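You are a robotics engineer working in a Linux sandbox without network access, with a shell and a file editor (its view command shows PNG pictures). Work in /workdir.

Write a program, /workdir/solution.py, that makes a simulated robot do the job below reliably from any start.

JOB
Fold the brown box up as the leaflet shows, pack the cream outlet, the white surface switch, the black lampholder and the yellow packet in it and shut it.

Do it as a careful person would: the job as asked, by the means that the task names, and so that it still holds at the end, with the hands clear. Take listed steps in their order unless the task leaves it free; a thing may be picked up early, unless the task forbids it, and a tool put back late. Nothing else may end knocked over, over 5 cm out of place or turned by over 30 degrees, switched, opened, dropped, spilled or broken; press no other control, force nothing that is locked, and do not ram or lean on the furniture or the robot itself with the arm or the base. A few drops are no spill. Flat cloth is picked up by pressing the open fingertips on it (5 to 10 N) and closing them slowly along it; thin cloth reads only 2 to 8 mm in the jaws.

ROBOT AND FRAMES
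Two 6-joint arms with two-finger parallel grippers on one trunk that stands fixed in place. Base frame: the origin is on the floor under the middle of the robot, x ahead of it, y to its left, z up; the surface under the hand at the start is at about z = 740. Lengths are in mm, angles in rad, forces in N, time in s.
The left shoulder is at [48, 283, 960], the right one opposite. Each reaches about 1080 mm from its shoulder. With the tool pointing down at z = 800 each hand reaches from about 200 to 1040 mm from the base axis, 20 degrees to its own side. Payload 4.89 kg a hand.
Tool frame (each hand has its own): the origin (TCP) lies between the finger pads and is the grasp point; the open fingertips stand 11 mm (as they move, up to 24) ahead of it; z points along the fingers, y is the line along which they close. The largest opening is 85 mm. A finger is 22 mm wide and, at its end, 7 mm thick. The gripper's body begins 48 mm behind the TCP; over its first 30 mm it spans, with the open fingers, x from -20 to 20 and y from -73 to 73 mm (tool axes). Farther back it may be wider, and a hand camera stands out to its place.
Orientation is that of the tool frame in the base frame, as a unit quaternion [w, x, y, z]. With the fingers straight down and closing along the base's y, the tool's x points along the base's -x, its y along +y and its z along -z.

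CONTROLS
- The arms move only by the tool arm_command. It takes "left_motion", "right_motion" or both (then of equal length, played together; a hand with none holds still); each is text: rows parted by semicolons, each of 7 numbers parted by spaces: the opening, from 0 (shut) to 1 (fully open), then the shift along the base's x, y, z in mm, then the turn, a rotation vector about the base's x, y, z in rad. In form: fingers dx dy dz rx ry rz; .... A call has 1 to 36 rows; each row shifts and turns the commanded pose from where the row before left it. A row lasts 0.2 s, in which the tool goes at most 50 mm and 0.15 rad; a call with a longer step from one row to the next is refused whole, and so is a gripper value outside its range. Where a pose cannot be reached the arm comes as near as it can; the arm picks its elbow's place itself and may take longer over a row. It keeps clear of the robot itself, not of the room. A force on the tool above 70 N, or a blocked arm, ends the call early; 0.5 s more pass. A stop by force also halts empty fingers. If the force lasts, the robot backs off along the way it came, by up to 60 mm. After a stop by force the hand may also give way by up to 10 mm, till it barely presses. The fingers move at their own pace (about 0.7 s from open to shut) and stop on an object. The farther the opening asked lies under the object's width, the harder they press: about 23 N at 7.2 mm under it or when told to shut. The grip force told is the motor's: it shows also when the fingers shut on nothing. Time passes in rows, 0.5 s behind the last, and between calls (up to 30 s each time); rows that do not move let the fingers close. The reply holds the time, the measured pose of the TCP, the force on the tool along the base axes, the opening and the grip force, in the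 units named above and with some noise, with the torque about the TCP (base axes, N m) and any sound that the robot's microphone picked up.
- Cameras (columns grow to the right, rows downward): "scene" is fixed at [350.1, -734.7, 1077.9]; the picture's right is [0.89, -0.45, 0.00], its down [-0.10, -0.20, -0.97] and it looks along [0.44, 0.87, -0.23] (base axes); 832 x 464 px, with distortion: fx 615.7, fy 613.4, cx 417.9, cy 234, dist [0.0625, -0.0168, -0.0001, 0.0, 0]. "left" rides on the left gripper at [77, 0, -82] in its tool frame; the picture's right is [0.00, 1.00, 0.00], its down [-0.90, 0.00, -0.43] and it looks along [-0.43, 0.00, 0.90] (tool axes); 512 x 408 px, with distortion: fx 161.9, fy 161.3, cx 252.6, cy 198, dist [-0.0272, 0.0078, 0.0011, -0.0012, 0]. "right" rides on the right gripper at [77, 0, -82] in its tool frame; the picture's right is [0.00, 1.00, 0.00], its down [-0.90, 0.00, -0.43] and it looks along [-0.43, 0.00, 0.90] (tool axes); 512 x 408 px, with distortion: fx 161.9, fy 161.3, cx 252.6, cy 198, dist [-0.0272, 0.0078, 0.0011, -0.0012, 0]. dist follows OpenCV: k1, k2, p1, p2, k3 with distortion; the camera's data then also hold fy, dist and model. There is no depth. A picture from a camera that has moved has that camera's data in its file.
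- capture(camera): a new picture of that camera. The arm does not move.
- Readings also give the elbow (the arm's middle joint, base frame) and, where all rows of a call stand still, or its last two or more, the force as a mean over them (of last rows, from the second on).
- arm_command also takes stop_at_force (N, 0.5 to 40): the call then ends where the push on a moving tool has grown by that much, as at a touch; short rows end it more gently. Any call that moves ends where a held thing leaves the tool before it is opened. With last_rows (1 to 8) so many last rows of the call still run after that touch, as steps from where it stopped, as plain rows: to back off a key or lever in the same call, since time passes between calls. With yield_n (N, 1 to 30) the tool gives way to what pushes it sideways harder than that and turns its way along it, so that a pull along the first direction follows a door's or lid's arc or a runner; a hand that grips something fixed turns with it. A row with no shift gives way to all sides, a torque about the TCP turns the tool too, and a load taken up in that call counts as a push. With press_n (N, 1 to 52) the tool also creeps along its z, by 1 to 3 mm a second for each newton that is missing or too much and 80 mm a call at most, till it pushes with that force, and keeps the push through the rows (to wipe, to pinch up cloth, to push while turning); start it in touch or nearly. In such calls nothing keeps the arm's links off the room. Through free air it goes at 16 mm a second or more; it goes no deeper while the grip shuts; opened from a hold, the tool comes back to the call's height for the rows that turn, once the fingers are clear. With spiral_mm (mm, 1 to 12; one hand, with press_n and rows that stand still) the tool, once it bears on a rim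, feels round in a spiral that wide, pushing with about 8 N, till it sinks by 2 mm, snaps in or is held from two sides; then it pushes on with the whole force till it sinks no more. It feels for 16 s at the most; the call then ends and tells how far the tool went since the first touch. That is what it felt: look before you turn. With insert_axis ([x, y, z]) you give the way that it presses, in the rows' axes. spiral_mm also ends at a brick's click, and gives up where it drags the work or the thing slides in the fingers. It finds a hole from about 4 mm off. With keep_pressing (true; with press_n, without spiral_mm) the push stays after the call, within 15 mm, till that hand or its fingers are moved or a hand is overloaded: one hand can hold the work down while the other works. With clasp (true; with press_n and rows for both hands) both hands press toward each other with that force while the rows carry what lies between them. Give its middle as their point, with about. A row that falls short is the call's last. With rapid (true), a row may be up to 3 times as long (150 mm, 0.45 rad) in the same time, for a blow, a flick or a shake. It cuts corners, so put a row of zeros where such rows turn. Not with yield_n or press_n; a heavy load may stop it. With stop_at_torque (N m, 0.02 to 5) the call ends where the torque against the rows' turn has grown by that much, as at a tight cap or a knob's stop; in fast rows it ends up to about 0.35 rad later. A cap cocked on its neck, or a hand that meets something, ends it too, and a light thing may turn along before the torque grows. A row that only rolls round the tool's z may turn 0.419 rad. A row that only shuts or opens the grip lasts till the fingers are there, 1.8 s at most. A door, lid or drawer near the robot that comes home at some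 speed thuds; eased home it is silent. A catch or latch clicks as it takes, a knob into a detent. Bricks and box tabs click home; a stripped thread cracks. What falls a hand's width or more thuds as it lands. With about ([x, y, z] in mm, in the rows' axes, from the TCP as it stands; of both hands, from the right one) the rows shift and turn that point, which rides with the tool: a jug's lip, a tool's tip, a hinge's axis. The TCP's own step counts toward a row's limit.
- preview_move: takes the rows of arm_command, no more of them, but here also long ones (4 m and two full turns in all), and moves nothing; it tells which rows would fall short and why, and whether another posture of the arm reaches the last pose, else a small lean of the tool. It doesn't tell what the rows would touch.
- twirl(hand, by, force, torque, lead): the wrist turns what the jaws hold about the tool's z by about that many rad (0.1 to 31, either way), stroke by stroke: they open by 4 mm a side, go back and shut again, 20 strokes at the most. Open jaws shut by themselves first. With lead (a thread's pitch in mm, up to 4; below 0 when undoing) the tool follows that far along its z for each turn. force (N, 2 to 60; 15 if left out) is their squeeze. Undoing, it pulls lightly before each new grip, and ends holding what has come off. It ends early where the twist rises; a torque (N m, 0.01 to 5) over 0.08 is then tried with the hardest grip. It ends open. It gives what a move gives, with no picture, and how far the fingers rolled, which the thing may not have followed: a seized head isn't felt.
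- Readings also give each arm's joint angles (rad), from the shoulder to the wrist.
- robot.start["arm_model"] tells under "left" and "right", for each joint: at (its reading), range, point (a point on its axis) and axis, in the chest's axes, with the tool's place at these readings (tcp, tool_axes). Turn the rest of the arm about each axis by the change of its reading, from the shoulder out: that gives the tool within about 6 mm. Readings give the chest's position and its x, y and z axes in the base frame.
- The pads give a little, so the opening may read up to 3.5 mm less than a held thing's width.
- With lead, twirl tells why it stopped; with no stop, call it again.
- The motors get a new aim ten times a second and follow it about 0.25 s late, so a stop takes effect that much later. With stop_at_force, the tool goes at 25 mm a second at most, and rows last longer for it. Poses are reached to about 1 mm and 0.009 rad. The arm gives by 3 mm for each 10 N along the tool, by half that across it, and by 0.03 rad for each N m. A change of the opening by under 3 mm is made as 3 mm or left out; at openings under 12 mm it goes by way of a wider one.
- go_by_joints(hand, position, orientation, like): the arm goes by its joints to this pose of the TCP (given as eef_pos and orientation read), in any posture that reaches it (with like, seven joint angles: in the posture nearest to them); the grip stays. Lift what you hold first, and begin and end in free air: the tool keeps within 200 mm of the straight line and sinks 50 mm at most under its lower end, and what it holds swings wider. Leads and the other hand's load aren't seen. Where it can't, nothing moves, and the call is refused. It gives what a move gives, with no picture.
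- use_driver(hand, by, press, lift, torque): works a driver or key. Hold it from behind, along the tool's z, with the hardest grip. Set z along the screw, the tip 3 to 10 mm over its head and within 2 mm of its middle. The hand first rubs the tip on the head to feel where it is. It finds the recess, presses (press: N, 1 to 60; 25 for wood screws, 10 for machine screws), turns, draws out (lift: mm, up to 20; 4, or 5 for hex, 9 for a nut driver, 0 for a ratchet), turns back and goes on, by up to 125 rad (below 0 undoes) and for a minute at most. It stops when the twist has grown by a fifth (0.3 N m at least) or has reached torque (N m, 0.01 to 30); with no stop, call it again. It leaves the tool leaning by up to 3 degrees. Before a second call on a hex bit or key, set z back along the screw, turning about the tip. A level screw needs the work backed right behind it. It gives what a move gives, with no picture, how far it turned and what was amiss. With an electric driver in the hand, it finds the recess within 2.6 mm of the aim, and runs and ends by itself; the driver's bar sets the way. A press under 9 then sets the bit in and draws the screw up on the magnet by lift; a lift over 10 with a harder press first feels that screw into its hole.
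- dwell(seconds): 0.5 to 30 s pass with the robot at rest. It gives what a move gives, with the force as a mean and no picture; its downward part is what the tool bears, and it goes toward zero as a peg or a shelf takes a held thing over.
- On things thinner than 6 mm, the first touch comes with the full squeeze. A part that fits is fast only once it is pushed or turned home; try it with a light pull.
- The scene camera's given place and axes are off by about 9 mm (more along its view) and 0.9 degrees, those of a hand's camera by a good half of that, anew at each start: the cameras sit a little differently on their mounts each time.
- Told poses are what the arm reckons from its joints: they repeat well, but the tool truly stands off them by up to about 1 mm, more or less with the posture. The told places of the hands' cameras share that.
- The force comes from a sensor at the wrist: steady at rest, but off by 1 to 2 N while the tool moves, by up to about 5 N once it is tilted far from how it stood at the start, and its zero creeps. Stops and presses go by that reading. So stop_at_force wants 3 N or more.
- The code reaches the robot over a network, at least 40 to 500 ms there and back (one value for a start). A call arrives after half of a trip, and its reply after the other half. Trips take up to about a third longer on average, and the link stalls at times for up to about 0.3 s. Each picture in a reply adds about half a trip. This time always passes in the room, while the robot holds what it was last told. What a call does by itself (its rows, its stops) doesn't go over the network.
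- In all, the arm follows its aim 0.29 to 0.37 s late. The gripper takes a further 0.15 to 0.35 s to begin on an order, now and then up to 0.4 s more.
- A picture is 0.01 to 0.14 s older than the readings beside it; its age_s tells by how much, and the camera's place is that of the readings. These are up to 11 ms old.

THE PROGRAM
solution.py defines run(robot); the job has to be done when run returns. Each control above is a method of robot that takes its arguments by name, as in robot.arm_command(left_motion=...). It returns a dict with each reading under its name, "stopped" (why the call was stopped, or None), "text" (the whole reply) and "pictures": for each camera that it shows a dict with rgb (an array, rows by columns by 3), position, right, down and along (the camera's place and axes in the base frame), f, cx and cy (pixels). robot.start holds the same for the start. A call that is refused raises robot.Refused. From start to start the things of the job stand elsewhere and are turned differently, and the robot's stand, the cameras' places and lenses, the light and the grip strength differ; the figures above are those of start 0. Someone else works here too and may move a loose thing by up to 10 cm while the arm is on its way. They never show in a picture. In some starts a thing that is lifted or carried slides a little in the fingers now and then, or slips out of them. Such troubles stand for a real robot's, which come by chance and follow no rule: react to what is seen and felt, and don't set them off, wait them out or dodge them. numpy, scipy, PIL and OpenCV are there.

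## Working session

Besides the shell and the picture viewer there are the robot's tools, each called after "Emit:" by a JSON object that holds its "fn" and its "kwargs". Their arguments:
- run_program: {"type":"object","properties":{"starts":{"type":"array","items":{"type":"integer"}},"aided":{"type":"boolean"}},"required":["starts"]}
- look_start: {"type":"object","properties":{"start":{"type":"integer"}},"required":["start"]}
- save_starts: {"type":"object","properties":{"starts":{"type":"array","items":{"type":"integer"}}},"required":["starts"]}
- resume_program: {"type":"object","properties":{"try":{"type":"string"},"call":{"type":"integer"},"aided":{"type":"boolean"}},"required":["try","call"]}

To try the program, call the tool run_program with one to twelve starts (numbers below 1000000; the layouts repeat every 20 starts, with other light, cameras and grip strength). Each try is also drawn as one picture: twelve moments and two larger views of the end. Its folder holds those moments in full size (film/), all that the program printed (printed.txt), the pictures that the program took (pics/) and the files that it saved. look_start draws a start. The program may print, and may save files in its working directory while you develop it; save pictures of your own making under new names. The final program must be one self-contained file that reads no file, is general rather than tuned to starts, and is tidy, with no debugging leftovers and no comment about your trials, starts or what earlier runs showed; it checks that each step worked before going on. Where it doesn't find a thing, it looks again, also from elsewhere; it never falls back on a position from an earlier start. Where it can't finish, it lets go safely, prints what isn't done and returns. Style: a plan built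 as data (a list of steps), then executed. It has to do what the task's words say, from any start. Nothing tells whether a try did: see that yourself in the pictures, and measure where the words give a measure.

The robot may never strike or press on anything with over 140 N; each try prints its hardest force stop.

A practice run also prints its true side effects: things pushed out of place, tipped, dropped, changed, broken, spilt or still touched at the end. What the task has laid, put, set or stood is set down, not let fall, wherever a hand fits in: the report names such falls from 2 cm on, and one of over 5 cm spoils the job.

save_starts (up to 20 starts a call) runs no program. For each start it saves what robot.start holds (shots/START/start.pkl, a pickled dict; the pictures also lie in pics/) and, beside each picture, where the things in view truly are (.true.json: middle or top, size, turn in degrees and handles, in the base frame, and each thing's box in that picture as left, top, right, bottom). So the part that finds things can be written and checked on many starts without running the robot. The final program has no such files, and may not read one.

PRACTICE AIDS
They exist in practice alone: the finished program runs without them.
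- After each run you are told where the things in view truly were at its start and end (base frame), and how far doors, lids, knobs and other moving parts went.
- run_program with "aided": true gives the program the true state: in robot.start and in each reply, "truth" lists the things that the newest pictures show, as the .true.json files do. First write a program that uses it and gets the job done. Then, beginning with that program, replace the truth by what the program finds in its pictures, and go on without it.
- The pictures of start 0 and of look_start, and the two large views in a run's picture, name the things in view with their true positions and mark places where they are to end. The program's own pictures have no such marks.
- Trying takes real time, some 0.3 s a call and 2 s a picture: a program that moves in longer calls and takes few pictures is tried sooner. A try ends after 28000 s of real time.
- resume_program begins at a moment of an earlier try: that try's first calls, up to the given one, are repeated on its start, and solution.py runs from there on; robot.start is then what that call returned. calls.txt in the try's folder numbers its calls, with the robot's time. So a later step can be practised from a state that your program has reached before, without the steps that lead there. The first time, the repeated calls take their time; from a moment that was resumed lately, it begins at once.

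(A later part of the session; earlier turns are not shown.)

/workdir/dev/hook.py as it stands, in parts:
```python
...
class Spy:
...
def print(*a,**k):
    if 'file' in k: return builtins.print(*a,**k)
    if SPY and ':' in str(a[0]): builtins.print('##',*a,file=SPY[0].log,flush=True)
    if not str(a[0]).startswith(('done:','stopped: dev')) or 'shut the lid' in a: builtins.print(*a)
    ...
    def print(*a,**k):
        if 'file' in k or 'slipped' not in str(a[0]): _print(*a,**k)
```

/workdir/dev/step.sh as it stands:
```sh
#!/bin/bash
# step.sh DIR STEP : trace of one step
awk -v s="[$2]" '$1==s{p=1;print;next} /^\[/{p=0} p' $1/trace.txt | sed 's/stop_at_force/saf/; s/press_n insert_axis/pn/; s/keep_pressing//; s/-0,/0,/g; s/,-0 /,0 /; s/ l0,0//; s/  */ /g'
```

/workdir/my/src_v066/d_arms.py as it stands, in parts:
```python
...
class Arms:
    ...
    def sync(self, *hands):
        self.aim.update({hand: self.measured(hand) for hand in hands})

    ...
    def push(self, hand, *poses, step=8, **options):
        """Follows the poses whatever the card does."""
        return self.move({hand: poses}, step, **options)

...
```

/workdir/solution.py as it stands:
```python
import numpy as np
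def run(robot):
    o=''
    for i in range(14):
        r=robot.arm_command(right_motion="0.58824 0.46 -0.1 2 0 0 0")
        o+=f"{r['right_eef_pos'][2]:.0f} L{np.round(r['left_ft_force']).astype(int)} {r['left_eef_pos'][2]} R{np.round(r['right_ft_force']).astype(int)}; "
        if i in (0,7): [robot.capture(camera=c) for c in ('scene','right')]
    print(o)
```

```bash
cd /workdir && cat src/f_steps.py
```

```text
# -------------------------------------------------------------------------------------- the steps

FINGER = 11.0


def outward(hand):
    """The roll at which a hand's jaws close along x and its camera points away from the other hand."""
    return -90 * SIDE[hand]


def steps_between(start, end, size):
    return np.linspace(start, end, int(abs(end - start) / size) + 2)


class Crease:
    """Poses of shut fingers across a hinge: out is from the hinge to the side of the fingers."""

    def __init__(self, job, step, name, length):
        self.arms, self.hand, self.pose, self.length = job.arms, step.hand, step.work[0], length
        self.out = PANELS[name].out
        self.foot = self.pose[:2] - self.out * ((self.pose[:2] - PANELS[name].hinge) @ self.out)
        self.edge, self.z = length, 0

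    def __call__(self, out, z):
        x, y = self.foot + self.out * (out + FINGER)
        return self.pose._replace(x=x, y=y, z=z)

    def now(self):
        pose = self.arms.at(self.hand)
        return (pose[:2] - self.foot) @ self.out - FINGER, pose.z

    def catch(self, out, up, bite):
        """Sets the fingers down beside an edge that rests at out, up, and feels for it.
        Near the table they go slowly, for they chatter on it."""
        arms, hand = self.arms, self.hand
        beside, z = out + 4 + up / 5, max(up - 10, -5)
        arms.go(hand, self(beside, z + 70))
        if arms.touch(hand, self(beside, z + 14), 8, 5):
            raise Failed("something lies beside the edge")
        arms.push(hand, self(beside, max(z, 3.5)), step=3)
        arms.push(hand, self(beside, z), step=1, still=2)
        self.z = self.now()[1]
        arms.push(hand, self(beside, self.z), self(out - bite, self.z), step=1 + up / 10, still=4)
        self.edge = self.now()[0]

    def rim(self, angle):
        return self.length * np.array([cos(angle), sin(angle)])

    def arc(self, start, end):
        return [self.rim(a) - self.rim(start) for a in steps_between(start, end, 5)]

    def along(self, way, bite):
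        return [self(self.edge - bite + out, self.z + up) for out, up in way]

    def drag(self, way, bite, still=4):
        """Takes the edge along by friction, through points (out, up) from where it rests. The fingers
        aim bite mm into the card, and the arm's give makes the force. Returns whether it is still there."""
        poses = self.along(way, bite)
        self.arms.push(self.hand, poses[0], step=1.5, still=2)
        self.arms.push(self.hand, *poses[1:], step=5, still=still)
        return self.arms.force(self.hand)[:2] @ self.out > 3

    def loosen(self, way, bite, rest):
        """Only the very fingertips get hold of a flat edge. This raises it a little and eases it
        back to the height rest, where it stays and can be held firmly."""
        outs, ups = np.transpose(way)
        for depth in (bite, 1.3 * bite, 1.5 * bite):
            held = self.drag(way, depth, still=10)
            back = [self.along([(np.interp(up, ups, outs), up)], share * depth)[0]
                    for up, share in zip(np.linspace(ups[-1], rest, 5), (1, 0.7, 0.45, 0.2, 0))]
            self.arms.push(self.hand, *back, *self.along([(0, rest), (0, 3)], -3), step=4)
            if held:
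                self.z += 0.5
                self.arms.push(self.hand, *self.along([(0, 0)], -3), step=1)
                return
            self.catch(self.length, 0, bite)
        raise Failed("the edge does not come up")

    def bend(self, start, end, radius):
        """Follows a standing panel from one angle to another."""
        way = []
        for a in steps_between(start, end, 10):
            if a <= 90:
                out, z = self.length * cos(a), min(self.length * sin(a) - 10, radius * sin(a) + 1)
            else:
                out, z = radius * cos(a), radius * sin(a) + CARD / 2 * (1 - cos(a))
            way.append(self(out + CARD / 2 * sin(a), max(z, 1)))
        self.arms.push(self.hand, *way, step=20)


def fold_over(job, step):
    """Bends one panel past its mark, holds it till the crease has set and lets it back gently."""
    (name, fold), = step.folds.items()
    length = np.max((PANELS[name].outline - PANELS[name].hinge) @ PANELS[name].out)
    crease, now = Crease(job, step, name, length), job.box.get(name, 0)
    job.pin(step)
    if now < 30:
        crease.catch(*crease.rim(now), 5)
        if now < 12:
            crease.loosen(crease.arc(0, 21), 7.5, 9)
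        crease.drag(crease.arc(max(now, 6), 50), 5.5)
        now, peak = 50, fold.peak
    else:
        job.arms.go(step.hand, crease(length * cos(now) + 15, 65), crease(length * cos(now) + 15, 25), step=20)
        peak = min(fold.peak + (fold.angle - now) / 0.6, fold.peak + 12)
    crease.bend(now, peak, length * 0.73)
    job.arms.wait(12)
    crease.bend(peak, min(55, fold.angle - 20), length * 0.73)


def turn_in_ears(job, step):
    """Sweeps each ear of a side inward and pinches it against the side, then straightens the side."""
    arms, hand, s = job.arms, step.hand, SIDE[step.hand]
    job.pin(step, 25)
    for end in (-1, 1):
        def jaws(x, y, z=9, width=50, lean=0):
            return Pose(end * x, s * y, z, 0, 0, s * lean, width)

        arms.go(hand, jaws(135, 137, 70, 22, 12))
        if arms.touch(hand, jaws(135, 137, 11, 22, 12), 8, 5):
            raise Failed("something lies beside the ear")
        arms.push(hand, jaws(135, 130, 11, 22, 12), jaws(135, 128, 11, 50, 12), still=2)
        arms.push(hand, *[jaws(x, y, 11, lean=12) for x, y in [(135, 122), (129, 100), (116, 85)]],
                  jaws(100, 84.5), jaws(56, 84.5), step=6, swing=3)
        arms.push(hand, jaws(56, 84.5, width=18), still=14)
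        arms.push(hand, jaws(56, 84.5), still=4)
        arms.push(hand, jaws(75, 84.5, 90), step=20)
    clear = Pose(0, s * 125, 35, outward(hand))
    arms.go(hand, clear._replace(z=90), clear)
    arms.push(hand, clear._replace(y=s * 101), still=2)
    arms.push(hand, clear)


def straddle(hand, y, x, z, tilt, width):
    """Open jaws across a wall that runs along y, with the tip of the pad on the -x side at x, z."""
    return Pose(x + width / 2 * cos(tilt), y, z + width / 2 * sin(tilt), outward(hand), -tilt, 0, width)


def raise_front_wall(job, step):
    """Lifts the front wall by the edge of its inner wall, on a way that curls the inner wall over."""
    wall, top = (job.box.get(name, 0) for name in step.folds)
    out, up = 49.3 * cos(wall) + 53.3 * cos(wall + top), 49.3 * sin(wall) + 53.3 * sin(wall + top)
    crease = Crease(job, step, "front wall", 102.6)
    job.pin(step)
    crease.catch(out, up, 4)
    if up < 6:
        crease.loosen([(0, 0), (-0.4, 8.5), (-1.8, 17)], 4, 4)
    curl = [(102, 8.5), (99, 23), (93, 35), (84, 42), (72, 47), (57, 54), (37, 63), (15, 68), (-7, 69), (-28, 65)]
    crease.drag([(0, 0)] + [(x - out, z - crease.z) for x, z in curl if x < out - 0.5 and z > crease.z], 5)
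    job.arms.wait(10)
    job.arms.push(step.hand, crease(0, 80), crease(38, 95), crease(68, 100), step=15)


def roll_in_inner_wall(job, step):
    """One finger stands the front wall up while the other rolls the inner wall over the ears. The
    jaws then pinch both walls together, and a push from above clicks the tabs in."""
    arms, hand = job.arms, step.hand

    def jaws(x, z, tilt, width=42):
        return straddle(hand, 30, x, z, tilt, width)

    if job.inspect(FRONT_WALL):
        job.pin(step)
    else:
        raise_front_wall(job, FRONT_WALL)
    arms.go(hand, jaws(-190, 110, 10), jaws(-190, 58, 10))
    arms.push(hand, jaws(-170, 52, 20), jaws(-125, 48, 30), jaws(-100, 46, 30), step=5, swing=3)
    roll = [(32, 30, 54), (25, 27, 54), (22, 24, 51), (17, 20, 46), (17, 16, 43), (17, 12, 39), (18, 6, 33)]
    pinch = [(20, 0, 26), (7, 0, 29), (7, 0, 24), (7, 0, 18), (7, 0, 12), (7, 0, 6)]
    for z, tilt, width in roll + pinch:
        arms.push(hand, jaws(-86 if tilt else -84, z, tilt, width), step=5, swing=3, still=2)
        if arms.reading[hand + "_grip_width"] > width + 9:
            raise Failed("the inner wall jams in the jaws")
    arms.push(hand, jaws(-90, 7, 0, 22), still=3)
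    top = Pose(-78, 30, 52, outward(hand), width=0)
    arms.go(hand, jaws(-90, 115, 0, 22), top._replace(z=115), step=25)
    arms.press(hand, top, 30)


def along_lid(wall, lid, length):
    """Out from the back wall's hinge and up, of the point that lies length into the lid."""
    return np.array([cos([wall, wall + lid]), sin([wall, wall + lid])]) @ (49.2, length)


def raise_back_wall(job, step):
    """Lifts the lid a little by the edge of its flap, hooks a leaning finger under its wing and
    swings it up until the back wall stands."""
    arms, hand = job.arms, step.hand

    def hook(wall, lid, y):
        out, up = along_lid(wall, lid, 118)
        return Pose(88.5 + out, y, max(up - 20 + (min(y, 129) - 129) / 0.58, 8), outward(hand), 0, 30)

    job.pin(step)
    wall, lid = (job.box.get(name, 0) for name in ("back wall", "lid"))
    edge = along_lid(wall, lid, 194.1)
    if edge[1] < 42:
        crease = Crease(job, step, "back wall", 243.3)
        crease.catch(*edge, 3.5)
        way = [along_lid(*shape, 194.1) - edge for shape in [(3, 4), (6, 10), (7, 16), (7, 22), (7, 29)]]
        crease.loosen([(0, 0)] + [point for point in way if point[1] > 0], 3.5, 52 - edge[1])
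        arms.go(hand, crease(250, 110))
        wall, lid = 0, 15
    clear = hook(wall, lid, 152)
    arms.go(hand, clear._replace(z=clear.z + 90), clear._replace(z=clear.z + 10))
    arms.push(hand, clear, step=4)
    arms.touch(hand, hook(wall, lid, 129), 4, 4)
    way = [hook(a, np.interp(a, [wall, wall + 10], [lid, 24]), np.interp(a, [wall + 5, wall + 40], [129, 121]))
           for a in steps_between(wall, 86, 5)]
    arms.push(hand, *way, step=12)
    arms.wait(2)
    arms.push(hand, *[hook(a, 14, 121) for a in steps_between(86, 30, 5)], step=12)
    arms.go(hand, hook(30, 14, 160), Pose(40, 185, TRAVEL, outward(hand)))


def lay_lid_down(job, step):
    """Presses the lid back on to the table, where its flap and wings can be creased."""
    arms, hand = job.arms, step.hand
    crease = Crease(job, step, "back wall", 100)
    job.pin(step)
    way = [crease(100 * cos(a) - 2 * FINGER, 100 * sin(a) + CARD) for a in steps_between(72, 2, 8)]
    arms.go(hand, way[0])
    arms.push(hand, *way, step=12)
    arms.push(hand, way[-1]._replace(z=CARD - 5), step=1)
    arms.wait(12)
    arms.push(hand, arms.at(hand, z=50), step=5)


def raise_lid(job, step):
    """Takes the lid by its left wing and stands it up until the back wall's crease has set."""
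    arms, hand = job.arms, step.hand

    def on_wing(a, width, back=0):
        out, up = 130 + back * sin(20), 16 + back * cos(20)
        return Pose(81.5 + out * cos(a) - up * sin(a), 87.5 if width == 0 else 92,
                    CARD / 2 + out * sin(a) + up * cos(a), 0, 20 - a, 0, width)

    job.pin(step)
    now = job.box["back wall"] + 0.6 * job.box["lid"]
    arms.go(hand, on_wing(now, 44, 50))
    if arms.touch(hand, on_wing(now, 44), 8, 5):
        raise Failed("the fingers land on the wing")
    arms.push(hand, on_wing(now, 0), still=5)
    arms.push(hand, *[on_wing(a, 0) for a in steps_between(now, 90, 5)], step=20, swing=3.5)
    arms.wait(10)
    arms.push(hand, *[on_wing(a, 0) for a in steps_between(90, 56, 5)], step=20, swing=3.5)
    arms.push(hand, on_wing(56, 44), still=5)
    arms.go(hand, on_wing(56, 44, 60), Pose(40, 130, 200))


def set_down(arms, hand, item):
    """Lowers a held thing until it stands, a little farther on if it meets a wall or its neighbour."""
    x = arms.at(hand).x
    for shift in (0, 8, -8):
        arms.push(hand, arms.at(hand, x=x + shift, z=arms.at(hand).z + abs(shift)), still=1)
        arms.sync(hand)
        if not arms.touch(hand, arms.at(hand, z=item.grasp + 13), 5, 5):
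            arms.touch(hand, arms.at(hand, z=item.grasp - 4), 3)
        if arms.at(hand).z < item.grasp + 18:
            break
    arms.grip(hand, item.width + 8)


def pack(job, step):
    """Takes a thing from where it lies and sets it down in its slot."""
    arms, hand, item = job.arms, step.hand, step.item
    above = Pose(*item.slot, item.grasp + 70, width=item.squeeze)
    arms.go(OTHER[hand], step.hold[0])
    arms.go(hand, Pose(0, -190, TRAVEL, width=OPEN))
    grasp = job.reach_for(hand, item)
    arms.go(hand, grasp._replace(z=arms.at(hand).z))
    if arms.touch(hand, grasp, 6, 5):
        raise Failed(f"the fingers land on the {item.name}")
    if abs(arms.grip(hand, item.squeeze) - item.width) > 6:
        arms.grip(hand, grasp.width)
        raise Failed(f"the {item.name} is not in the jaws")
    lost = False
    try:
        lost = (arms.push(hand, arms.at(hand, z=above.z), step=15, carrying=True)
                or arms.push(hand, above, step=25, still=1, carrying=True)
                or job.follow_box() and arms.push(hand, above, step=25, still=1, carrying=True))
    finally:
        if not lost:
            set_down(arms, hand, item)
    if lost:
        raise Failed(f"the {item.name} has slipped out of the jaws")


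def behind_lid(hand, angle, lid, width, inset, tilt):
    """Open jaws whose far pad lies on the outside of the lid, inset from the flap's crease.
    angle is the lid's slope, of which at least lid is in the lid's own crease."""
    wall, out = min(90, angle - lid), 152.9 - inset
    x = 81.5 + 49.2 * cos(wall) + out * cos(angle) + CARD / 2 * sin(angle)
    z = CARD / 2 + 49.2 * sin(wall) + out * sin(angle) - CARD / 2 * cos(angle)
    return straddle(hand, 35, x - width * cos(tilt), z - width * sin(tilt), tilt, width)


def shut(job, step):
    """Pushes the lid over, squeezes its flap in behind the front wall and presses the lid home.
    The other hand first holds the front wall down and then backs the box up from behind."""
    arms, hand, other = job.arms, step.hand, OTHER[step.hand]
    lid = job.box["lid"]
    slope = job.box["back wall"] + lid

    def on_lid(angle, width=76, tilt=-15):
        return behind_lid(hand, angle, lid, width, np.interp(angle, [90, 128], [12, 35]), tilt)

    def press_on(poses, force):
        if arms.push(hand, *poses, step=3, swing=3, stop_at_force=force):
            raise Failed("the lid catches on the box")

    pin, backstop, behind = step.hold
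    over = rim_points(job.box)[:, 2].max() - TABLE + 30
    arms.go(hand, arms.at(hand, z=over))
    job.pin(step, 20)
    clear = behind_lid(hand, slope - 10, lid, 76, 0, -15)
    arms.go(hand, clear._replace(z=over), clear, step=20)
    try:
        arms.push(hand, *map(on_lid, steps_between(slope - 5, 125, 5)), step=10)
        press_on(map(on_lid, (128, 131, 134, 137)), 8)
        for width in (68, 60, 53):
            arms.push(hand, on_lid(137, width), still=2)
        arms.go(other, pin._replace(x=pin.x - 15, z=pin.z + 15), pin._replace(x=-110, y=-170, z=110, width=40),
                behind, behind._replace(y=-100, z=70), backstop._replace(x=behind.x))
        arms.push(other, backstop, step=5)
        tuck = [(141, 52, -9), (145, 49, -2), (149, 46, 6), (153, 43, 14), (156, 42, 18)]
        home = [(-67, 62, 25), (-68, 58, 20), (-76, 57, 10)]
        press_on([on_lid(*shape) for shape in tuck] + [straddle(hand, 35, *point, 42) for point in home], 12)
        arms.push(hand, *[straddle(hand, 35, -76, z, 0, 42) for z in (54, 50)], step=3, swing=3, stop_at_force=10)
        arms.wait(10)
    finally:
        if arms.at(other).x > 0:
            arms.go(other, backstop._replace(x=behind.x), step=3)
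            arms.go(other, behind._replace(y=-100, z=70), behind)
        arms.push(hand, arms.at(hand, z=arms.at(hand).z + 25), step=3)
        arms.go(hand, arms.at(hand, z=250), step=15)


# --------------------------------------------------------------------------------------- the plan

# work and hold: the outermost poses of the working hand and of the other; hold[0] pins the box.
# look: the place from which the result is inspected. folds: the hinge angles that are then measured.
# sets: those that follow from them.
Step = namedtuple("Step", "name action hand work hold look folds sets item", defaults=({}, {}, None))
Fold = namedtuple("Fold", "angle least most peak", defaults=(-20, 180, None))


def pin_at(hand, x, y, width=60, roll=None):
    return [Pose(x, y, CARD, outward(hand) if roll is None else roll, width=width)]


def side_step(hand):
    s = SIDE[hand]
    return Step(f"raise the {hand} side", fold_over, hand, [Pose(0, s * 160, 0, outward(hand))],
                pin_at(OTHER[hand], 0, -s * 55), (60, 120), {f"{hand} side": Fold(81, 70, 100, 136)})


def ears_step(hand):
    s = SIDE[hand]
    return Step(f"turn in the {hand} ears", turn_in_ears, hand,
                [Pose(x, s * 135, 11, 0, 0, s * 12, 40) for x in (-135, 135)],
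                pin_at(OTHER[hand], 0, -s * 55), (60, 120),
                {f"{hand} front ear": Fold(88, 60), f"{hand} back ear": Fold(88, 60), f"{hand} side": Fold(80, 74)})


def wing_step(hand):
    s = SIDE[hand]
    return Step(f"fold the {hand} wing", fold_over, hand, [Pose(205, s * 148, 0, outward(hand))],
                pin_at(OTHER[hand], 195, -s * 55, 50), (220, 120), {f"{hand} wing": Fold(93, 86, 110, 159)})


FRONT_WALL = Step("raise the front wall", raise_front_wall, "left", [Pose(-199, 18, 0)],
                  pin_at("right", 45, -30, 30, 135), (55, 120), {"front wall": Fold(44, 32), "wall top": Fold(45, 32)})

SHUT = Step("shut the lid", shut, "left",
            [behind_lid("left", 40, 13, 76, 0, -15), straddle("left", 35, -67, 62, 25, 42)],
            [Pose(-80, -45, 52, 0, -30, 0, 50), Pose(93.9, 5, 30, 0, 0, -25, 40), Pose(120, -170, 110, 0, 0, -25, 40)],
            (20, 200), {"back wall": Fold(88, 78), "lid": Fold(92, 84)}, {"flap": 88})


def pack_step(item):
    """A box with things in it is not slid again, so packing needs the room for all that follows."""
    slots = [Pose(*each.slot, 15, width=each.width) for each in ITEMS]
    return Step(f"pack the {item.name}", pack, "right", slots + SHUT.hold, [Pose(0, 230, TRAVEL)] + SHUT.work,
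                SHUT.look, item=item)


PLAN = [
    side_step("right"),
    side_step("left"),
    ears_step("left"),
    ears_step("right"),
    FRONT_WALL,
    Step("roll in the inner wall", roll_in_inner_wall, "left",
         [straddle("left", 30, -190, 58, 10, 42), straddle("left", 30, -125, 48, 30, 42)], FRONT_WALL.hold, (55, 120),
         {"front wall": Fold(90, 84)}, {"wall top": 90, "inner wall": 90, "left side": 89, "right side": 89}),
    Step("raise the back wall", raise_back_wall, "left", [Pose(341, 30, 0), Pose(252, 152, 8, -90, 0, 30)],
         pin_at("right", -40, -15, 40, 0), (40, 120), {"back wall": Fold(32, 22), "lid": Fold(26)}),
    Step("lay the lid down", lay_lid_down, "left", [Pose(102, 55, 98), Pose(170, 55, CARD)],
         pin_at("right", -40, -15, 40, 0), (40, 120), {"back wall": Fold(8, -5, 20), "lid": Fold(10)}),
    Step("fold the flap", fold_over, "left", [Pose(345, 35, 0)], pin_at("right", 165, -45), (240, 120),
         {"flap": Fold(68, 58, 88, 118)}),
    wing_step("left"),
    wing_step("right"),
    Step("stand the lid up", raise_lid, "left", [Pose(230, 92, 60, 0, 20, 0, 44), Pose(65, 88, 131, 0, -70)],
         pin_at("right", 0, -45, 50), (40, 120), {"back wall": Fold(42, 30), "lid": Fold(0)}),
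    *map(pack_step, ITEMS),
    SHUT,
]
```

```bash
cd /workdir && cat src/g_job.py
```

```text
class Job:
    """Carries out the plan and keeps track of the box."""

    def __init__(self, robot):
        self.robot, self.arms = robot, Arms(robot)
        self.mounts = {hand: np.zeros(7) for hand in HANDS}
        self.box = self.board = self.room = None
        self.loaded = False

    def view(self, hand):
        return View(hand, self.robot.capture(camera=hand)["pictures"][hand], self.mounts[hand])

    def keep(self, box):
        self.box, self.arms.place = box, place_of(box)

    def survey(self):
        """Finds the blank, calibrates the hand cameras on it and maps what stands round it."""
        arms = self.arms
        arms.travel(**{hand: arms.at(hand, z=HIGH) for hand in HANDS})
        for y in (30, 130, -70):
            views = []
            for x in (720, 470):
                arms.travel(**{hand: Pose(x, y + 200 * s, HIGH, width=OPEN) for hand, s in SIDE.items()})
                views += map(self.view, HANDS)
            box = search_box(views[::2], {}, [(600, 200, heading) for heading in (0, 90, 180, 270)], 240, 45)
            middle, close = lay((40, 0), place_of(box)), []
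            for hand, s in SIDE.items():
                away = middle - ARM_BASE[hand]
                x, y = ARM_BASE[hand] + away * min(1, 850 / np.linalg.norm(away))
                arms.go(OTHER[hand], Pose(470, middle[1] - s * 350, HIGH, width=OPEN))
                for roll, z in ((0, 240), (-90, 160), (90, 160), (0, 100)):
                    arms.go(hand, Pose(x + 20 * cos(roll), y + 20 * sin(roll), z, roll, width=OPEN))
                    close.append(self.view(hand))
                arms.go(hand, Pose(470, middle[1] + s * 350, HIGH, width=OPEN))
            box, _, count = fit_box(views + close, box, {"x": 20, "y": 20, "heading": 5}, (14, 9, 4, 2, 2), True)
            if count > 1500:
                self.keep(box)
                self.board = find_board(views[1::2])[1]
                self.room = Room(views + close, box, self.board)
                return
            for mount in self.mounts.values():
                mount[:] = 0
        raise Failed("the blank is not to be seen")

    def locate(self, views, box, hinges=()):
        """Measures the place of a box that is thought to be as given, and searches for it if it is
        not there. The named hinges may have any angle and are measured too. None if nothing fits."""
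        spread = {name: 15 if name in hinges else 4 for name in box} | {"x": 8, "y": 8, "heading": 3}
        for lost in (False, True):
            found = box = search_box(views, box, [place_of(box)], 120, 40) if lost else box
            if hinges:
                found = best_angles(views, box, hinges)
                rough = fit_box(views, found, spread, (9, 4))[0]
                found = best_angles(views, box | {name: rough[name] for name in PLACE}, hinges)
            found, error, count = fit_box(views, found, spread)
            if count > 40 and conflict(views, found) < 0.02 and max(error[name] for name in PLACE) < 2:
                return box | {name: found[name] for name in box if name in (*PLACE, *hinges, "back wall", "lid")}
        return None

    def look(self, box, hinges=(), views=()):
        """Measures the box from where the hands are, or else from higher up."""
        arms = self.arms
        for rise in (0, 70, 70):
            if rise:
                views = ()
                arms.travel(**{hand: arms.at(hand, z=arms.at(hand).z + rise) for hand in HANDS})
            found = self.locate([*views, *map(self.view, HANDS)], box, hinges)
            if found:
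                return found
        raise Failed("the box is not to be seen")

    def follow_box(self):
        """Looks whether the box is still in its place. Returns True if it has been moved."""
        box = self.look(self.box)
        moved = effort(place_of(box), self.arms.place) > 8
        if moved:
            self.keep(box)
        return moved

    def slide(self, goal):
        """Slides the box under two fingertips. They can only turn it while it moves, so they stir."""
        arms, start = self.arms, self.arms.place
        arms.go("left", Pose(0, 0, TRAVEL, width=OPEN), Pose(0, 0, 65, width=OPEN))
        arms.touch("left", Pose(0, 0, 12, width=OPEN), 8, 5)
        shift, swing = lay(goal[:2] - start[:2], (0, 0, -start[2])), goal[2] - start[2]
        rounds = np.ceil(max(abs(swing) - np.linalg.norm(shift) / 10, 0) / 5)
        way = []
        for t in np.linspace(0, 1, 2 + 10 * int(rounds)):
            radius = 9 * min(1, 3 * rounds * t, 3 * rounds * (1 - t))
            x, y = 1.08 * t * shift + lay((radius, 0), (0, 0, 360 * rounds * t))
            way.append(Pose(x, y, CARD - 4, 1.08 * t * swing, width=OPEN))
        arms.push("left", way[0], step=3, still=1)
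        arms.push("left", *way[1:], step=10, swing=1.2, still=1)
        arms.go("left", arms.at("left", z=TRAVEL))
        self.keep(self.box | dict(zip(PLACE, goal)))
        arms.go("left", Pose(40, 0, 170, width=OPEN))
        self.keep(self.look(self.box))

    def make_room(self, steps):
        """Slides the box to where the next steps have room, unless the first one has room as it is."""
        arms, room = self.arms, self.room
        if self.loaded or room.step_margin(steps[0], self.box, arms.place) > -1:
            return
        goal, served = room.station(steps, self.box)
        arms.go("right", arms.from_base(Pose(min(goal[0], self.box["x"]), min(goal[1], self.box["y"]) - 280, 230)))
        for _ in range(10):
            self.slide(room.next_place(self.box, goal))
            shapes = shapes_before(served, self.box)
            margin = min(room.step_margin(step, box, arms.place) for step, box in zip(served, shapes))
            if margin > 3 or effort(arms.place, goal) < 6:
                return
        if room.step_margin(steps[0], self.box, arms.place) < -10:
            raise Failed("the box does not slide to where there is room")

    def withdraw(self, hand, lookout):
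        """Lifts a hand and takes it, on its own side, to where it sees the box."""
        arms, s = self.arms, SIDE[hand]
        arms.let_go(hand)
        up = arms.at(hand, z=max(arms.at(hand).z, TRAVEL))
        arms.go(hand, up, up._replace(y=s * max(s * up.y, s * lookout.y)), lookout)

    def pin(self, step, force=35):
        """Pins the box with one hand, brings the working hand above its work and measures the box.
        The working arm reaches out last, for it would meet the other's wrist while that is up."""
        arms, hand, other, pin = self.arms, step.hand, OTHER[step.hand], step.hold[0]
        ready = step.work[0]._replace(z=max(TRAVEL, arms.at(hand).z))
        aside = ready._replace(y=SIDE[hand] * max(130, abs(ready.y)))
        arms.travel(**{hand: aside._replace(x=pin.x), other: pin._replace(y=SIDE[other] * 120, z=TRAVEL)})
        arms.go(other, pin._replace(z=TRAVEL), pin._replace(z=pin.z + 62))
        arms.press(other, pin, force, keep_pressing=True)
        arms.go(hand, aside, ready)
        before, on_lid = arms.place, pin.x > 131
        tipped = {"bottom": self.box.get("back wall", 0), "back wall": 0, "lid": 0} if on_lid else {}
        box = self.locate([self.view(hand) for hand in HANDS], self.box | tipped)
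        if not box:
            raise Failed("the box is not to be seen")
        self.keep(self.box | {name: box[name] for name in PLACE} if on_lid else box)
        if effort(before, arms.place) > 15:
            raise Failed("the box has been moved")

    def reach_for(self, hand, item):
        """Finds a thing and brings the open hand over it, till it is seen to lie where the hand
        came for. Returns the pose to grasp it in."""
        arms = self.arms
        for x, y in [*(self.board[:2] + [(30, 0), (30, 110), (-70, 60), (-70, -60), (30, -110)]), arms.place[:2]]:
            arms.go(hand, arms.at(hand, z=150), arms.from_base(Pose(x, y, 150, width=OPEN)))
            seen = spot_item(self.view(hand), item, (x, y), 260)
            for _ in range(4):
                if seen is None:
                    break
                aimed = seen
                arms.go(hand, *[arms.from_base(aimed._replace(z=z, width=OPEN)) for z in (arms.at(hand).z, HOVER)])
                seen = spot_item(self.view(hand), item, aimed[:2], 130)
                if seen and np.hypot(seen.x - aimed.x, seen.y - aimed.y) < 10:
                    return arms.from_base(seen._replace(roll=aimed.roll + wrap(seen.roll - aimed.roll, item.period)))
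        raise Failed(f"the {item.name} is not to be seen")

    def is_packed(self, hand, item):
        arms = self.arms
        arms.go(hand, arms.at(hand, z=max(HOVER, arms.at(hand).z)), Pose(*item.slot, HOVER, width=OPEN))
        self.follow_box()
        return spot_item(self.view(hand), item, lay(item.slot, arms.place), 15) is not None

    def inspect(self, step):
        """Looks at the box and tells whether the step has had its effect."""
        if step.item:
            return self.is_packed(step.hand, step.item)
        for hand in (step.hand, OTHER[step.hand]):
            self.withdraw(hand, lookouts(hand, *step.look)[0])
        views = [self.view(hand) for hand in HANDS]
        self.arms.travel(**{hand: lookouts(hand, *step.look)[1] for hand in HANDS})
        seen = self.look(folded(self.box, step), step.folds, views)
        done = all(fold.least <= seen[name] <= fold.most for name, fold in step.folds.items())
        self.keep(seen | step.sets if done else self.box | {name: seen[name] for name in (*PLACE, *step.folds)})
        return done

    def perform(self, steps):
        """Does the first of the steps, again if need be, until it is seen to be done."""
        step = steps[0]
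        for _ in range(5):
            self.make_room(steps)
            self.loaded |= step.item is not None
            try:
                step.action(self, step)
            except Failed as trouble:
                print(f"{step.name}: {trouble}")
            if self.inspect(step):
                return
        raise Failed("it does not work")

    def clear_hands(self):
        for hand in HANDS:
            try:
                self.arms.let_go(hand)
                self.arms.go(hand, self.arms.at(hand, z=250))
            except (Failed, self.robot.Refused) as trouble:
                print(f"the {hand} hand is not clear: {trouble}")


def run(robot):
    job, steps = Job(robot), list(PLAN)
    try:
        job.survey()
        while steps:
            job.perform(steps)
            print("done:", steps.pop(0).name)
    except (Failed, robot.Refused) as trouble:
        print(f"stopped: {trouble}\nnot done: " + ", ".join(step.name for step in steps))
    job.clear_hands()
```

View /workdir/my/s.png

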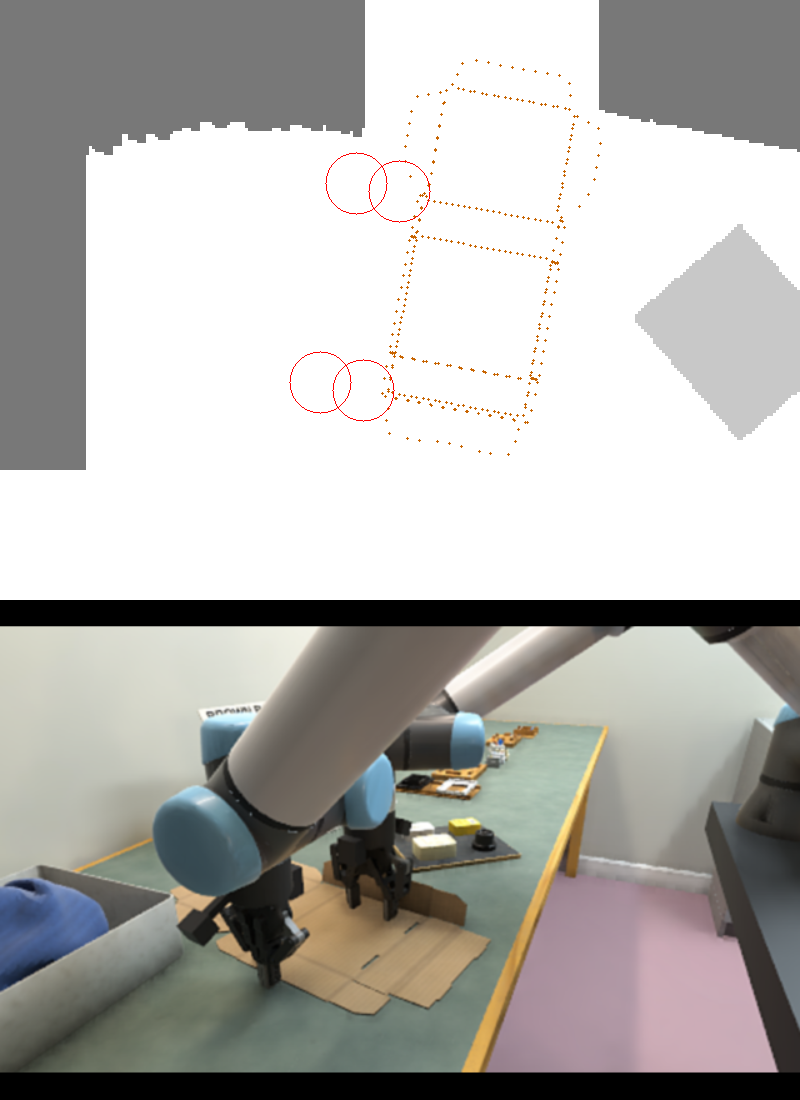

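```bash
cd /workdir && d=$(ls -d runs/069_start328*) && ls $d | head -30 && cat $d/printed.txt | head -20 && dev/step.sh $d 2 | head -70; cat dev/hook.py
```

```text
calls.txt
film
film.png
look0035.pkl
look0068.pkl
look0077.pkl
look0102.pkl
look0112.pkl
look0132.pkl
look0141.pkl
look0161.pkl
look0170.pkl
look0190.pkl
look0199.pkl
look0219.pkl
look0228.pkl
look0249.pkl
pics
printed.txt
solution.py
state0.pkl
state1.pkl
state2.pkl
trace.txt
survey [670.7 130.8 -10.2] err [-0.3  0.8 -0.2] edge 423 board [ 641.  -222.   -49.2]
turn in the left ears: something lies beside the ear
turn in the left ears: something lies beside the ear
turn in the left ears: something lies beside the ear
turn in the left ears: something lies beside the ear
turn in the left ears: something lies beside the ear
stopped: it does not work
not done: turn in the left ears, turn in the right ears, raise the front wall, roll in the inner wall, raise the back wall, lay the lid down, fold the flap, fold the left wing, fold the right wing, stand the lid up, pack the cream outlet, pack the white surface switch, pack the black lampholder, pack the yellow packet, shut the lid
[2] call 103 238s margin 19
104 242s l(1,135,131.0 r-0 l0,12 w40) f[0,-1,-1] r(1,-120,130.4 r90 w60) f[0,0,0] 
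105 243s r(0,-55,130.1 r90 w60) f[0,0,0] 
106 245s r(-1,-55,64.6 r90 w60) f[1,0,0] 
107 248s saf r(0,-55,13.1 r90 w60) f[0,1,0] 
108 250s saf r(1,-55,3.2 r90 w60) f[0,1,1] STOP
109 252s pn r(2,-55,2.0 r90 w62) f[-3,-4,27] 
110 254s l(-136,135,131.1 r0 l0,12 w40) f[0,0,0] [r25] 
 112 at [673.5 133. -10.2] moved [-0.7 -0.5 0.2] err [-0.5 -0.2 0.1] c0.001 0s
113 258s l(-134,138,69.4 r-0 l0,12 w22) f[-1,-1,0] [r25] 
114 261s saf l(-135,138,10.4 r-0 l0,12 w22) f[0,0,0] [r25] 
115 262s l(-134,129,10.4 r-0 l0,12 w50) f[0,0,-1] [r25] Lf6 
116 268s l(-55,84,8.3 r-0 w50) f[-1,-1,-1] [r25] Lf136 
117 272s l(-55,85,8.6 r-0 w18) f[-1,1,-1] [r25] Ls89 Lf156 
118 274s l(-55,85,9.1 r-0 w50) f[0,0,0] [r24] Ls80 Lf136 
119 276s l(-74,85,89.8 r-0 w50) f[0,0,-1] [r25] Ls74 Lf88 
120 278s l(135,137,69.6 r-0 l0,12 w22) f[0,0,-1] [r24] 
121 280s saf l(135,137,56.2 r-0 l0,12 w22) f[0,-1,2] [r24] STOP
## turn in the left ears: something lies beside the ear
122 281s l(136,137,130.5 r-0 l0,12 w22) f[-1,0,-1] [r25] 
123 283s l(60,120,129.8 r0 w0) f[0,0,-1] [r25] 
124 284s r(2,-54,87.9 r90 l0,-1 w60) f[1,0,0] STOP
125 285s r(2,-54,129.6 r90 w59) f[0,0,0] 
126 286s r(3,-120,130.4 r90 l0,-1 w59) f[0,0,0] 
127 290s r(61,-121,130.4 r0 w0) f[-1,0,0] 
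130 292s l(-5,81,130.4 r-0 w0) f[1,0,-1] r(-6,-80,129.8 r0 l0,0 w0) f[0,0,0] 
 132 at [674.5 134.2 -10.2] moved [ 1. 1.2 -0.1] err [0.1 0.4 0. ] Ls74/74 Lf89/88 Lb-1/-1 c0.001 7s
133 303s l(0,135,129.5 r0 l0,12 w40) f[0,0,0] r(1,-120,130.1 r90 w61) f[0,1,0] 
134 305s r(0,-55,130.1 r90 w61) f[0,0,0] 
135 306s r(0,-55,64.5 r90 w61) f[0,0,0] 
136 309s saf r(0,-55,13.2 r90 w61) f[-1,0,0] 
137 311s saf r(0,-55,3.0 r90 w61) f[0,0,2] STOP
138 313s pn r(1,-55,2.2 r90 w62) f[-2,-3,24] 
139 315s l(-136,134,130.4 r0 l0,12 w40) f[1,0,-1] [r25] 
 141 at [674.3 133.7 -10.1] moved [-0.2 -0.4 0.1] err [-0.1 -0. 0.2] c0.001 0s
142 317s l(-135,138,69.7 r-0 l0,12 w22) f[0,0,0] [r24] 
143 321s saf l(-135,138,11.3 r-0 l0,12 w22) f[0,0,0] [r25] 
144 322s l(-134,129,11.4 r-0 l0,12 w50) f[0,0,0] [r24] 
145 328s l(-56,84,8.6 r-0 w50) f[-1,0,0] [r24] Lf135 
146 332s l(-55,85,9.2 r-0 w18) f[-1,0,1] [r24] Ls89 Lf156 
147 334s l(-56,85,9.2 r-0 w50) f[-1,-1,0] [r24] Ls81 Lf136 
148 335s l(-75,86,90.3 r-0 w50) f[0,-1,-1] [r24] Ls74 Lf92 
149 338s l(135,137,69.9 r0 l0,12 w22) f[0,0,-1] [r24] 
150 339s saf l(135,137,56.8 r0 l0,12 w22) f[0,-1,2] [r24] STOP
## turn in the left ears: something lies beside the ear
151 341s l(135,136,130.6 r0 l0,12 w22) f[-1,-1,0] [r25] 
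152 342s l(60,120,129.6 r0 w0) f[1,0,0] [r25] 
153 344s r(0,-55,77.1 r90 w60) f[0,0,1] STOP
154 345s r(1,-55,129.7 r90 w60) f[0,0,0] 
155 346s r(1,-120,130.4 r90 w60) f[0,0,0] 
156 350s r(61,-120,130.1 r0 w0) f[-1,0,0] 
159 352s l(-5,80,129.5 r0 w0) f[0,1,0] r(-6,-80,130.4 r-0 l0,-0 w0) f[0,0,0] 
 161 at [674.9 134.8 -10.1] moved [ 0.6 1. -0.1] err [0.1 0.8 0.1] Ls75/74 Lf92/92 Lb-0/-1 c0.001 7s
162 363s l(1,135,130.5 r-0 l0,12 w40) f[0,-1,0] r(0,-119,130.5 r90 w60) f[0,1,0] 
163 364s r(0,-56,129.9 r90 w60) f[0,0,0] 
164 366s r(0,-55,64.7 r90 w60) f[0,1,0] 
165 369s saf r(0,-55,13.3 r90 w60) f[0,1,0] 
166 371s saf r(0,-55,3.0 r90 w60) f[0,1,1] STOP
167 373s pn r(0,-55,2.2 r90 w62) f[-3,-6,26] 
168 375s l(-135,135,129.4 r-0 l0,12 w40) f[0,0,-1] [r27] 
 170 at [674.8 134.5 -10. ] moved [-0.2 -0.3 0.2] err [-0.1 0.3 0.3] c0.001 1s
171 378s l(-135,136,70.7 r0 l0,12 w22) f[-1,0,0] [r26] 
172 381s saf l(-135,137,11.9 r0 l0,12 w22) f[0,0,0] [r26] 
173 383s l(-135,128,11.7 r0 l0,12 w50) f[0,0,0] [r25] 
174 388s l(-56,83,9.6 r0 w50) f[-1,-1,0] [r25] Lf134 
175 392s l(-56,84,9.7 r0 w18) f[0,1,0] [r25] Ls90 Lf155 
176 394s l(-56,84,10.1 r0 w50) f[0,-1,0] [r25] Ls81 Lf135 
177 396s l(-75,83,90.7 r0 w50) f[0,-1,-1] [r25] Ls74 Lf92 
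178 398s l(135,137,69.8 r-0 l0,12 w22) f[-1,-1,-1] [r25] 
179 400s saf l(135,138,56.5 r-0 l0,12 w22) f[1,0,2] [r25] STOP


# ======================= development only =======================
import pickle, time
np.set_printoptions(precision=1, suppress=True, linewidth=200)
SH={'front wall':'F','wall top':'T','inner wall':'I','left side':'Ls','right side':'Rs','left front ear':'Lf','right front ear':'Rf','left back ear':'Lb','right back ear':'Rb','back wall':'B','lid':'lid','left wing':'Lw','right wing':'Rw','flap':'fl','bottom':'tip'}
TN={k:'brown box '+k.replace(' wing',' lid wing').replace('flap','lid flap') for k in SH}
class Spy:
    def __init__(s,r): s.r=r; s.start=r.start; s.Refused=r.Refused; s.n=DEV.get('call',0); s.T={}; s.fresh={}; s.log=open('trace.txt','w'); s.job=None; s.la={}; s.note(r.start); s.t=0
    def note(s,r):
        s.fresh={t['name']:t for t in r.get('truth',[])}; s.T.update(s.fresh)
    def angles(s): return {k:s.fresh[n]['now'] for k,n in TN.items() if 'now' in s.fresh.get(n,{})}
    def place(s):
        T=s.fresh
        if 'brown box' not in T: return None
        t=T['brown box']; a=t['yaw']+90; A=[a]; C=[]
        for n,k in (('front wall',1),('back wall',-1)):
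            if 'brown box '+n in T: x=T['brown box '+n]['axis']; A.append(a+wrap(np.degrees(np.arctan2(-k*x[0],k*x[1]))-a))
        a=np.mean([x for x in A if abs(x-a)<2])
        if 'brown box back wall' in T and t['tilt']>1: return np.array([*(np.array(T['brown box back wall']['pivot'][:2])-lay((81.5,0),(0,0,a))),wrap(a)])
        C=[t['centre'][:2]]+[np.array(T['brown box '+n]['pivot'][:2])-lay(p,(0,0,a)) for n,p in {'front wall':(-81.7,0),'back wall':(81.5,0),'left side':(0,91.4),'right side':(0,-91.4)}.items() if 'brown box '+n in T]
        return np.array([*np.mean(C,0),wrap(a)])
    def say(s,*a): print(*a); print(*a,file=s.log,flush=True)
    def quiet(s,*a): print(*a,file=s.log,flush=True)
    def __getattr__(s,name):
        def call(**kw):
            r=getattr(s.r,name)(**kw); s.n+=1; s.note(r)
            if name!='capture':
                s.t=r['time_s']; A=s.job.arms; old=A.reading; A.reading=r; o=f"{s.n} {s.t:.0f}s "+' '.join(k for k in kw if 'motion' not in k)
                for h in HANDS:
                    if h+'_motion' in kw or name=='dwell':
                        p=A.at(h); f=np.array(r[h+'_ft_force'],float); f[:2]=lay(f[:2],(0,0,-A.place[2]))
                        o+=f" {h[0]}({p.x:.0f},{p.y:.0f},{p.z:.1f} r{p.roll:.0f} l{p.lean_x:.0f},{p.lean_y:.0f} w{r[h+'_grip_width']:.0f}) f{np.round(f).astype(int).tolist()}".replace(', ',',')
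                    elif np.linalg.norm(r[h+'_ft_force'])>5: o+=f" [{h[0]}{np.linalg.norm(r[h+'_ft_force']):.0f}]"
                A.reading=old
                o+=' '+' '.join(f'{SH[k]}{v:.0f}' for k,v in s.angles().items() if abs(v)>1.5 and abs(v-s.la.get(k,0))>1.5); s.la={**s.la,**{k:v for k,v in s.angles().items() if abs(v-s.la.get(k,0))>1.5}}
                print(o,'STOP' if r['stopped'] else '',file=s.log,flush=True)
                for l in r['text'].split('\n'):
                    if not l.startswith(('stops so','time_s','left_','right_','chest','left joints','right joints','stopped')): (s.quiet if 'click' in l else s.say)(f'  {s.n}>',l[:190])
            return r
        return call
LOOKS=[]
_locate=Job.locate
def locate(self,views,box,hinges=()):
    S=self.robot; rec=dict(n=S.n,views=[(v.hand,v.picture,v.mount.copy()) for v in views],box=dict(box),hinges=list(hinges),place=S.place(),angles=S.angles()); LOOKS.append(rec)
    pickle.dump(rec,open(f'look{S.n:04d}.pkl','wb')); t=time.time()
    b=_locate(self,views,box,hinges); p=S.place(); A=S.angles()
    if b is None: S.say(f'  {S.n} locate none'); return b
    o=f"  {S.n} at {place_of(b)} moved {place_of(b)-place_of(box)}"+(f" err {place_of(b)-p}" if p is not None else '')+' '+' '.join(f"{SH[k]}{b[k]:.0f}"+(f"/{A[k]:.0f}" if k in A else '') for k in b if k in SH and (k in hinges or abs(b[k]-A.get(k,b[k]))>5))+f' c{conflict(views,b):.3f} {time.time()-t:.0f}s'
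    print(o,file=S.log,flush=True)
    return b
Job.locate=locate
def _note(self,tag):
    S=self.robot; S.capture(camera='scene'); print('  note',tag,' '.join(f'{SH[k]}{v:.0f}' for k,v in S.angles().items() if k in ('back wall','lid','flap')),file=S.log,flush=True)
Job.note=_note
_spot=spot_item
def spot_item(view,item,near,within):
    S=SPY[0]; r=_spot(view,item,near,within); t=S.T.get(item.name)
    pickle.dump(dict(view=(view.hand,view.picture,view.mount.copy()),item=item.name,near=np.array(near),within=within,truth={i.name:S.T.get(i.name) for i in ITEMS}),open(f'spot{S.n:04d}_{len(SPY)}.pkl','wb')); SPY.append(0)
    o=f'  {S.n} spot {item.name[:5]} '+('none' if r is None else f'{np.array(r[:4])}')
    if r and t: o+=f" err {np.array([r.x-t['centre'][0],r.y-t['centre'][1],wrap(r.roll-t['yaw']-90,item.period)])}"
    print(o,file=S.log,flush=True); return r
SPY=[]
_perform=Job.perform
def perform(self,steps):
    S=self.robot; i=len(PLAN)-len(steps); self.arms.wait(0.5)
    pickle.dump({k:(v.__dict__ if k=='room' else v) for k,v in self.__dict__.items() if k not in('robot','arms')}|{'aim':{h:tuple(p) for h,p in self.arms.aim.items()}},open(f'state{i}.pkl','wb'))
    S.quiet(f"[{i}] call {S.n} {S.t:.0f}s margin {self.room.step_margin(steps[0],self.box,self.arms.place):.0f}")
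    if i>=DEV.get('until',99): raise Failed('dev end')
    _perform(self,steps)
Job.perform=perform
_survey=Job.survey
def survey(self):
    self.robot.job=self
    if 'state' in DEV:
        d=pickle.load(open(DEV['state'],'rb')); room=Room.__new__(Room); room.__dict__.update(d.pop('room')); aim=d.pop('aim')
        self.__dict__.update(d,room=room); self.arms.aim={h:Pose(*p) for h,p in aim.items()}; self.keep(self.box); self.arms.sync(*HANDS)
        if self.robot.start.get('truth') is not None: self.robot.capture(camera='scene')
    else:
        _survey(self); p=self.robot.place(); print('survey',self.arms.place,'err',None if p is None else self.arms.place-p,'edge',self.room.edge,'board',self.board)
Job.survey=survey
import builtins
def print(*a,**k):
    if 'file' in k: return builtins.print(*a,**k)
    if SPY and ':' in str(a[0]): builtins.print('##',*a,file=SPY[0].log,flush=True)
    if not str(a[0]).startswith(('done:','stopped: dev')) or 'shut the lid' in a: builtins.print(*a)
_run=run
def run(robot):
    global PLAN
    FULL=PLAN
    class Part(list):
        def __iter__(s): return iter(FULL[DEV.get('first',0):])
    PLAN=Part(FULL); SPY.append(Spy(robot)); _run(SPY[0])

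if DEV.get('drop'):
    _move=Arms.move; DROPPED=set(); RNG=[]
    def move(self,paths,step,swing=7.5,still=0,carrying=False,**o):
        if carrying and step==25 and paths['right'][0].width not in DROPPED:
            if not RNG: RNG.append(np.random.default_rng(int(self.place[0]*1000)))
            goal=paths['right'][0]; DROPPED.add(goal.width)
            way=[p[0] for p in self.fill_in(paths,[[self.in_base('right',goal)]],step,swing)]
            k=int(RNG[0].integers(0,len(way)))
            way=way[:k]+[p._replace(width=p.width+22) for p in (way[k:]+way[-1:]*4)[:4]]
            while way:
                part,way=way[:36],way[36:]
                self.reading=self.robot.arm_command(right_motion=';'.join(self.row('right',p) for p in part))
            self.sync('right'); S=self.robot; S.capture(camera='right')
            it=[i for i in ITEMS if i.squeeze==goal.width][0]; t=S.fresh.get(it.name)
            S.say('drop',it.name[:6],np.round(self.at('right')[:2]),t and (np.round(self.from_base(Pose(*t['centre']))[:3]),t['tilt']))
            return True
        return _move(self,paths,step,swing,still,carrying,**o)
    Arms.move=move
    _perform2=Job.perform
    def perform2(self,steps):
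        try: _perform2(self,steps)
        except Failed as e:
            if not steps[0].item: raise
            self.robot.say('GAVE UP',steps[0].name)
    Job.perform=perform2
    _print=print
    def print(*a,**k):
        if 'file' in k or 'slipped' not in str(a[0]): _print(*a,**k)
```

```bash
cd /workdir && cat dev/xb.sh; ls dev; cat > dev/x_ear.py <<'EOF'
def experiment(job):
    arms=job.arms; S=job.robot
    p=Pose(135,137,69,0,0,12,22)
    arms.sync('left')
    for z in (60,57,55,53,51):
        arms.push('left',p._replace(z=z),step=1,still=3)
        r=arms.reading
        print(z,np.round(r['left_eef_pos'],1),np.round(r['left_ft_force'],1),[round(float(v),3) for v in r['left_torque']])
    S.capture(camera='scene'); S.capture(camera='left'); S.capture(camera='right')
    for n,t in S.T.items():
        if 'brown' not in n: print({k:v for k,v in t.items() if k in ('name','centre','size','yaw','top')})
EOF
```

```text
#!/bin/bash
# xb.sh TRY STEP CALL FILE : experiment FILE (defines exp(job, step)) from call CALL of TRY, with the job state of STEP
cd /workdir; d=$(ls -d runs/$1*)
cat src/*.py > solution.py
echo "DEV=dict(first=$2,call=$3,state='/workdir/$d/state$2.pkl')" >> solution.py; cat dev/hook.py >> solution.py
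cat >> solution.py <<EOT
def run(robot):
    S=Spy(robot); SPY.append(S); job=Job(S); job.survey()
    for h in HANDS: job.arms.aim[h]=job.arms.aim[h]._replace(width=float(np.clip(robot.start[h+'_grip_width'],0,85)) if robot.start[h+'_grip_width']>2 else 0)
    job.arms.sync(*HANDS); job.robot.capture(camera='scene'); p=S.place()
    if p is not None: job.keep(job.box|dict(zip(PLACE,p)))
    print('place',job.arms.place)
    try: exp(job,PLAN[$2])
    except Failed as e: print('failed',e)
EOT
cat $4 >> solution.py
python -c "exec(open('solution.py').read())"; echo resume $d call $3
build.sh
dry.py
e1.py
e2.py
e3.py
e4.py
e5.py
e6.py
e7.py
fit0.py
hook.py
lib0.py
lifts.py
look.py
relook.py
respot.py
roomviz.py
spotviz.py
step.sh
t1.py
t2.py
t3.py
t4.py
t5.py
t6.py
t7.py
t8.py
t9.py
truth.py
viz.py
x1.py
x2.py
x3.py
xb.sh
```

```bash
cd /workdir && sed -i 's/def experiment(job)/def exp(job,step)/' dev/x_ear.py && dev/xb.sh 069_start328 2 120 dev/x_ear.py
```

```text
resume runs/069_start328 call 120
```

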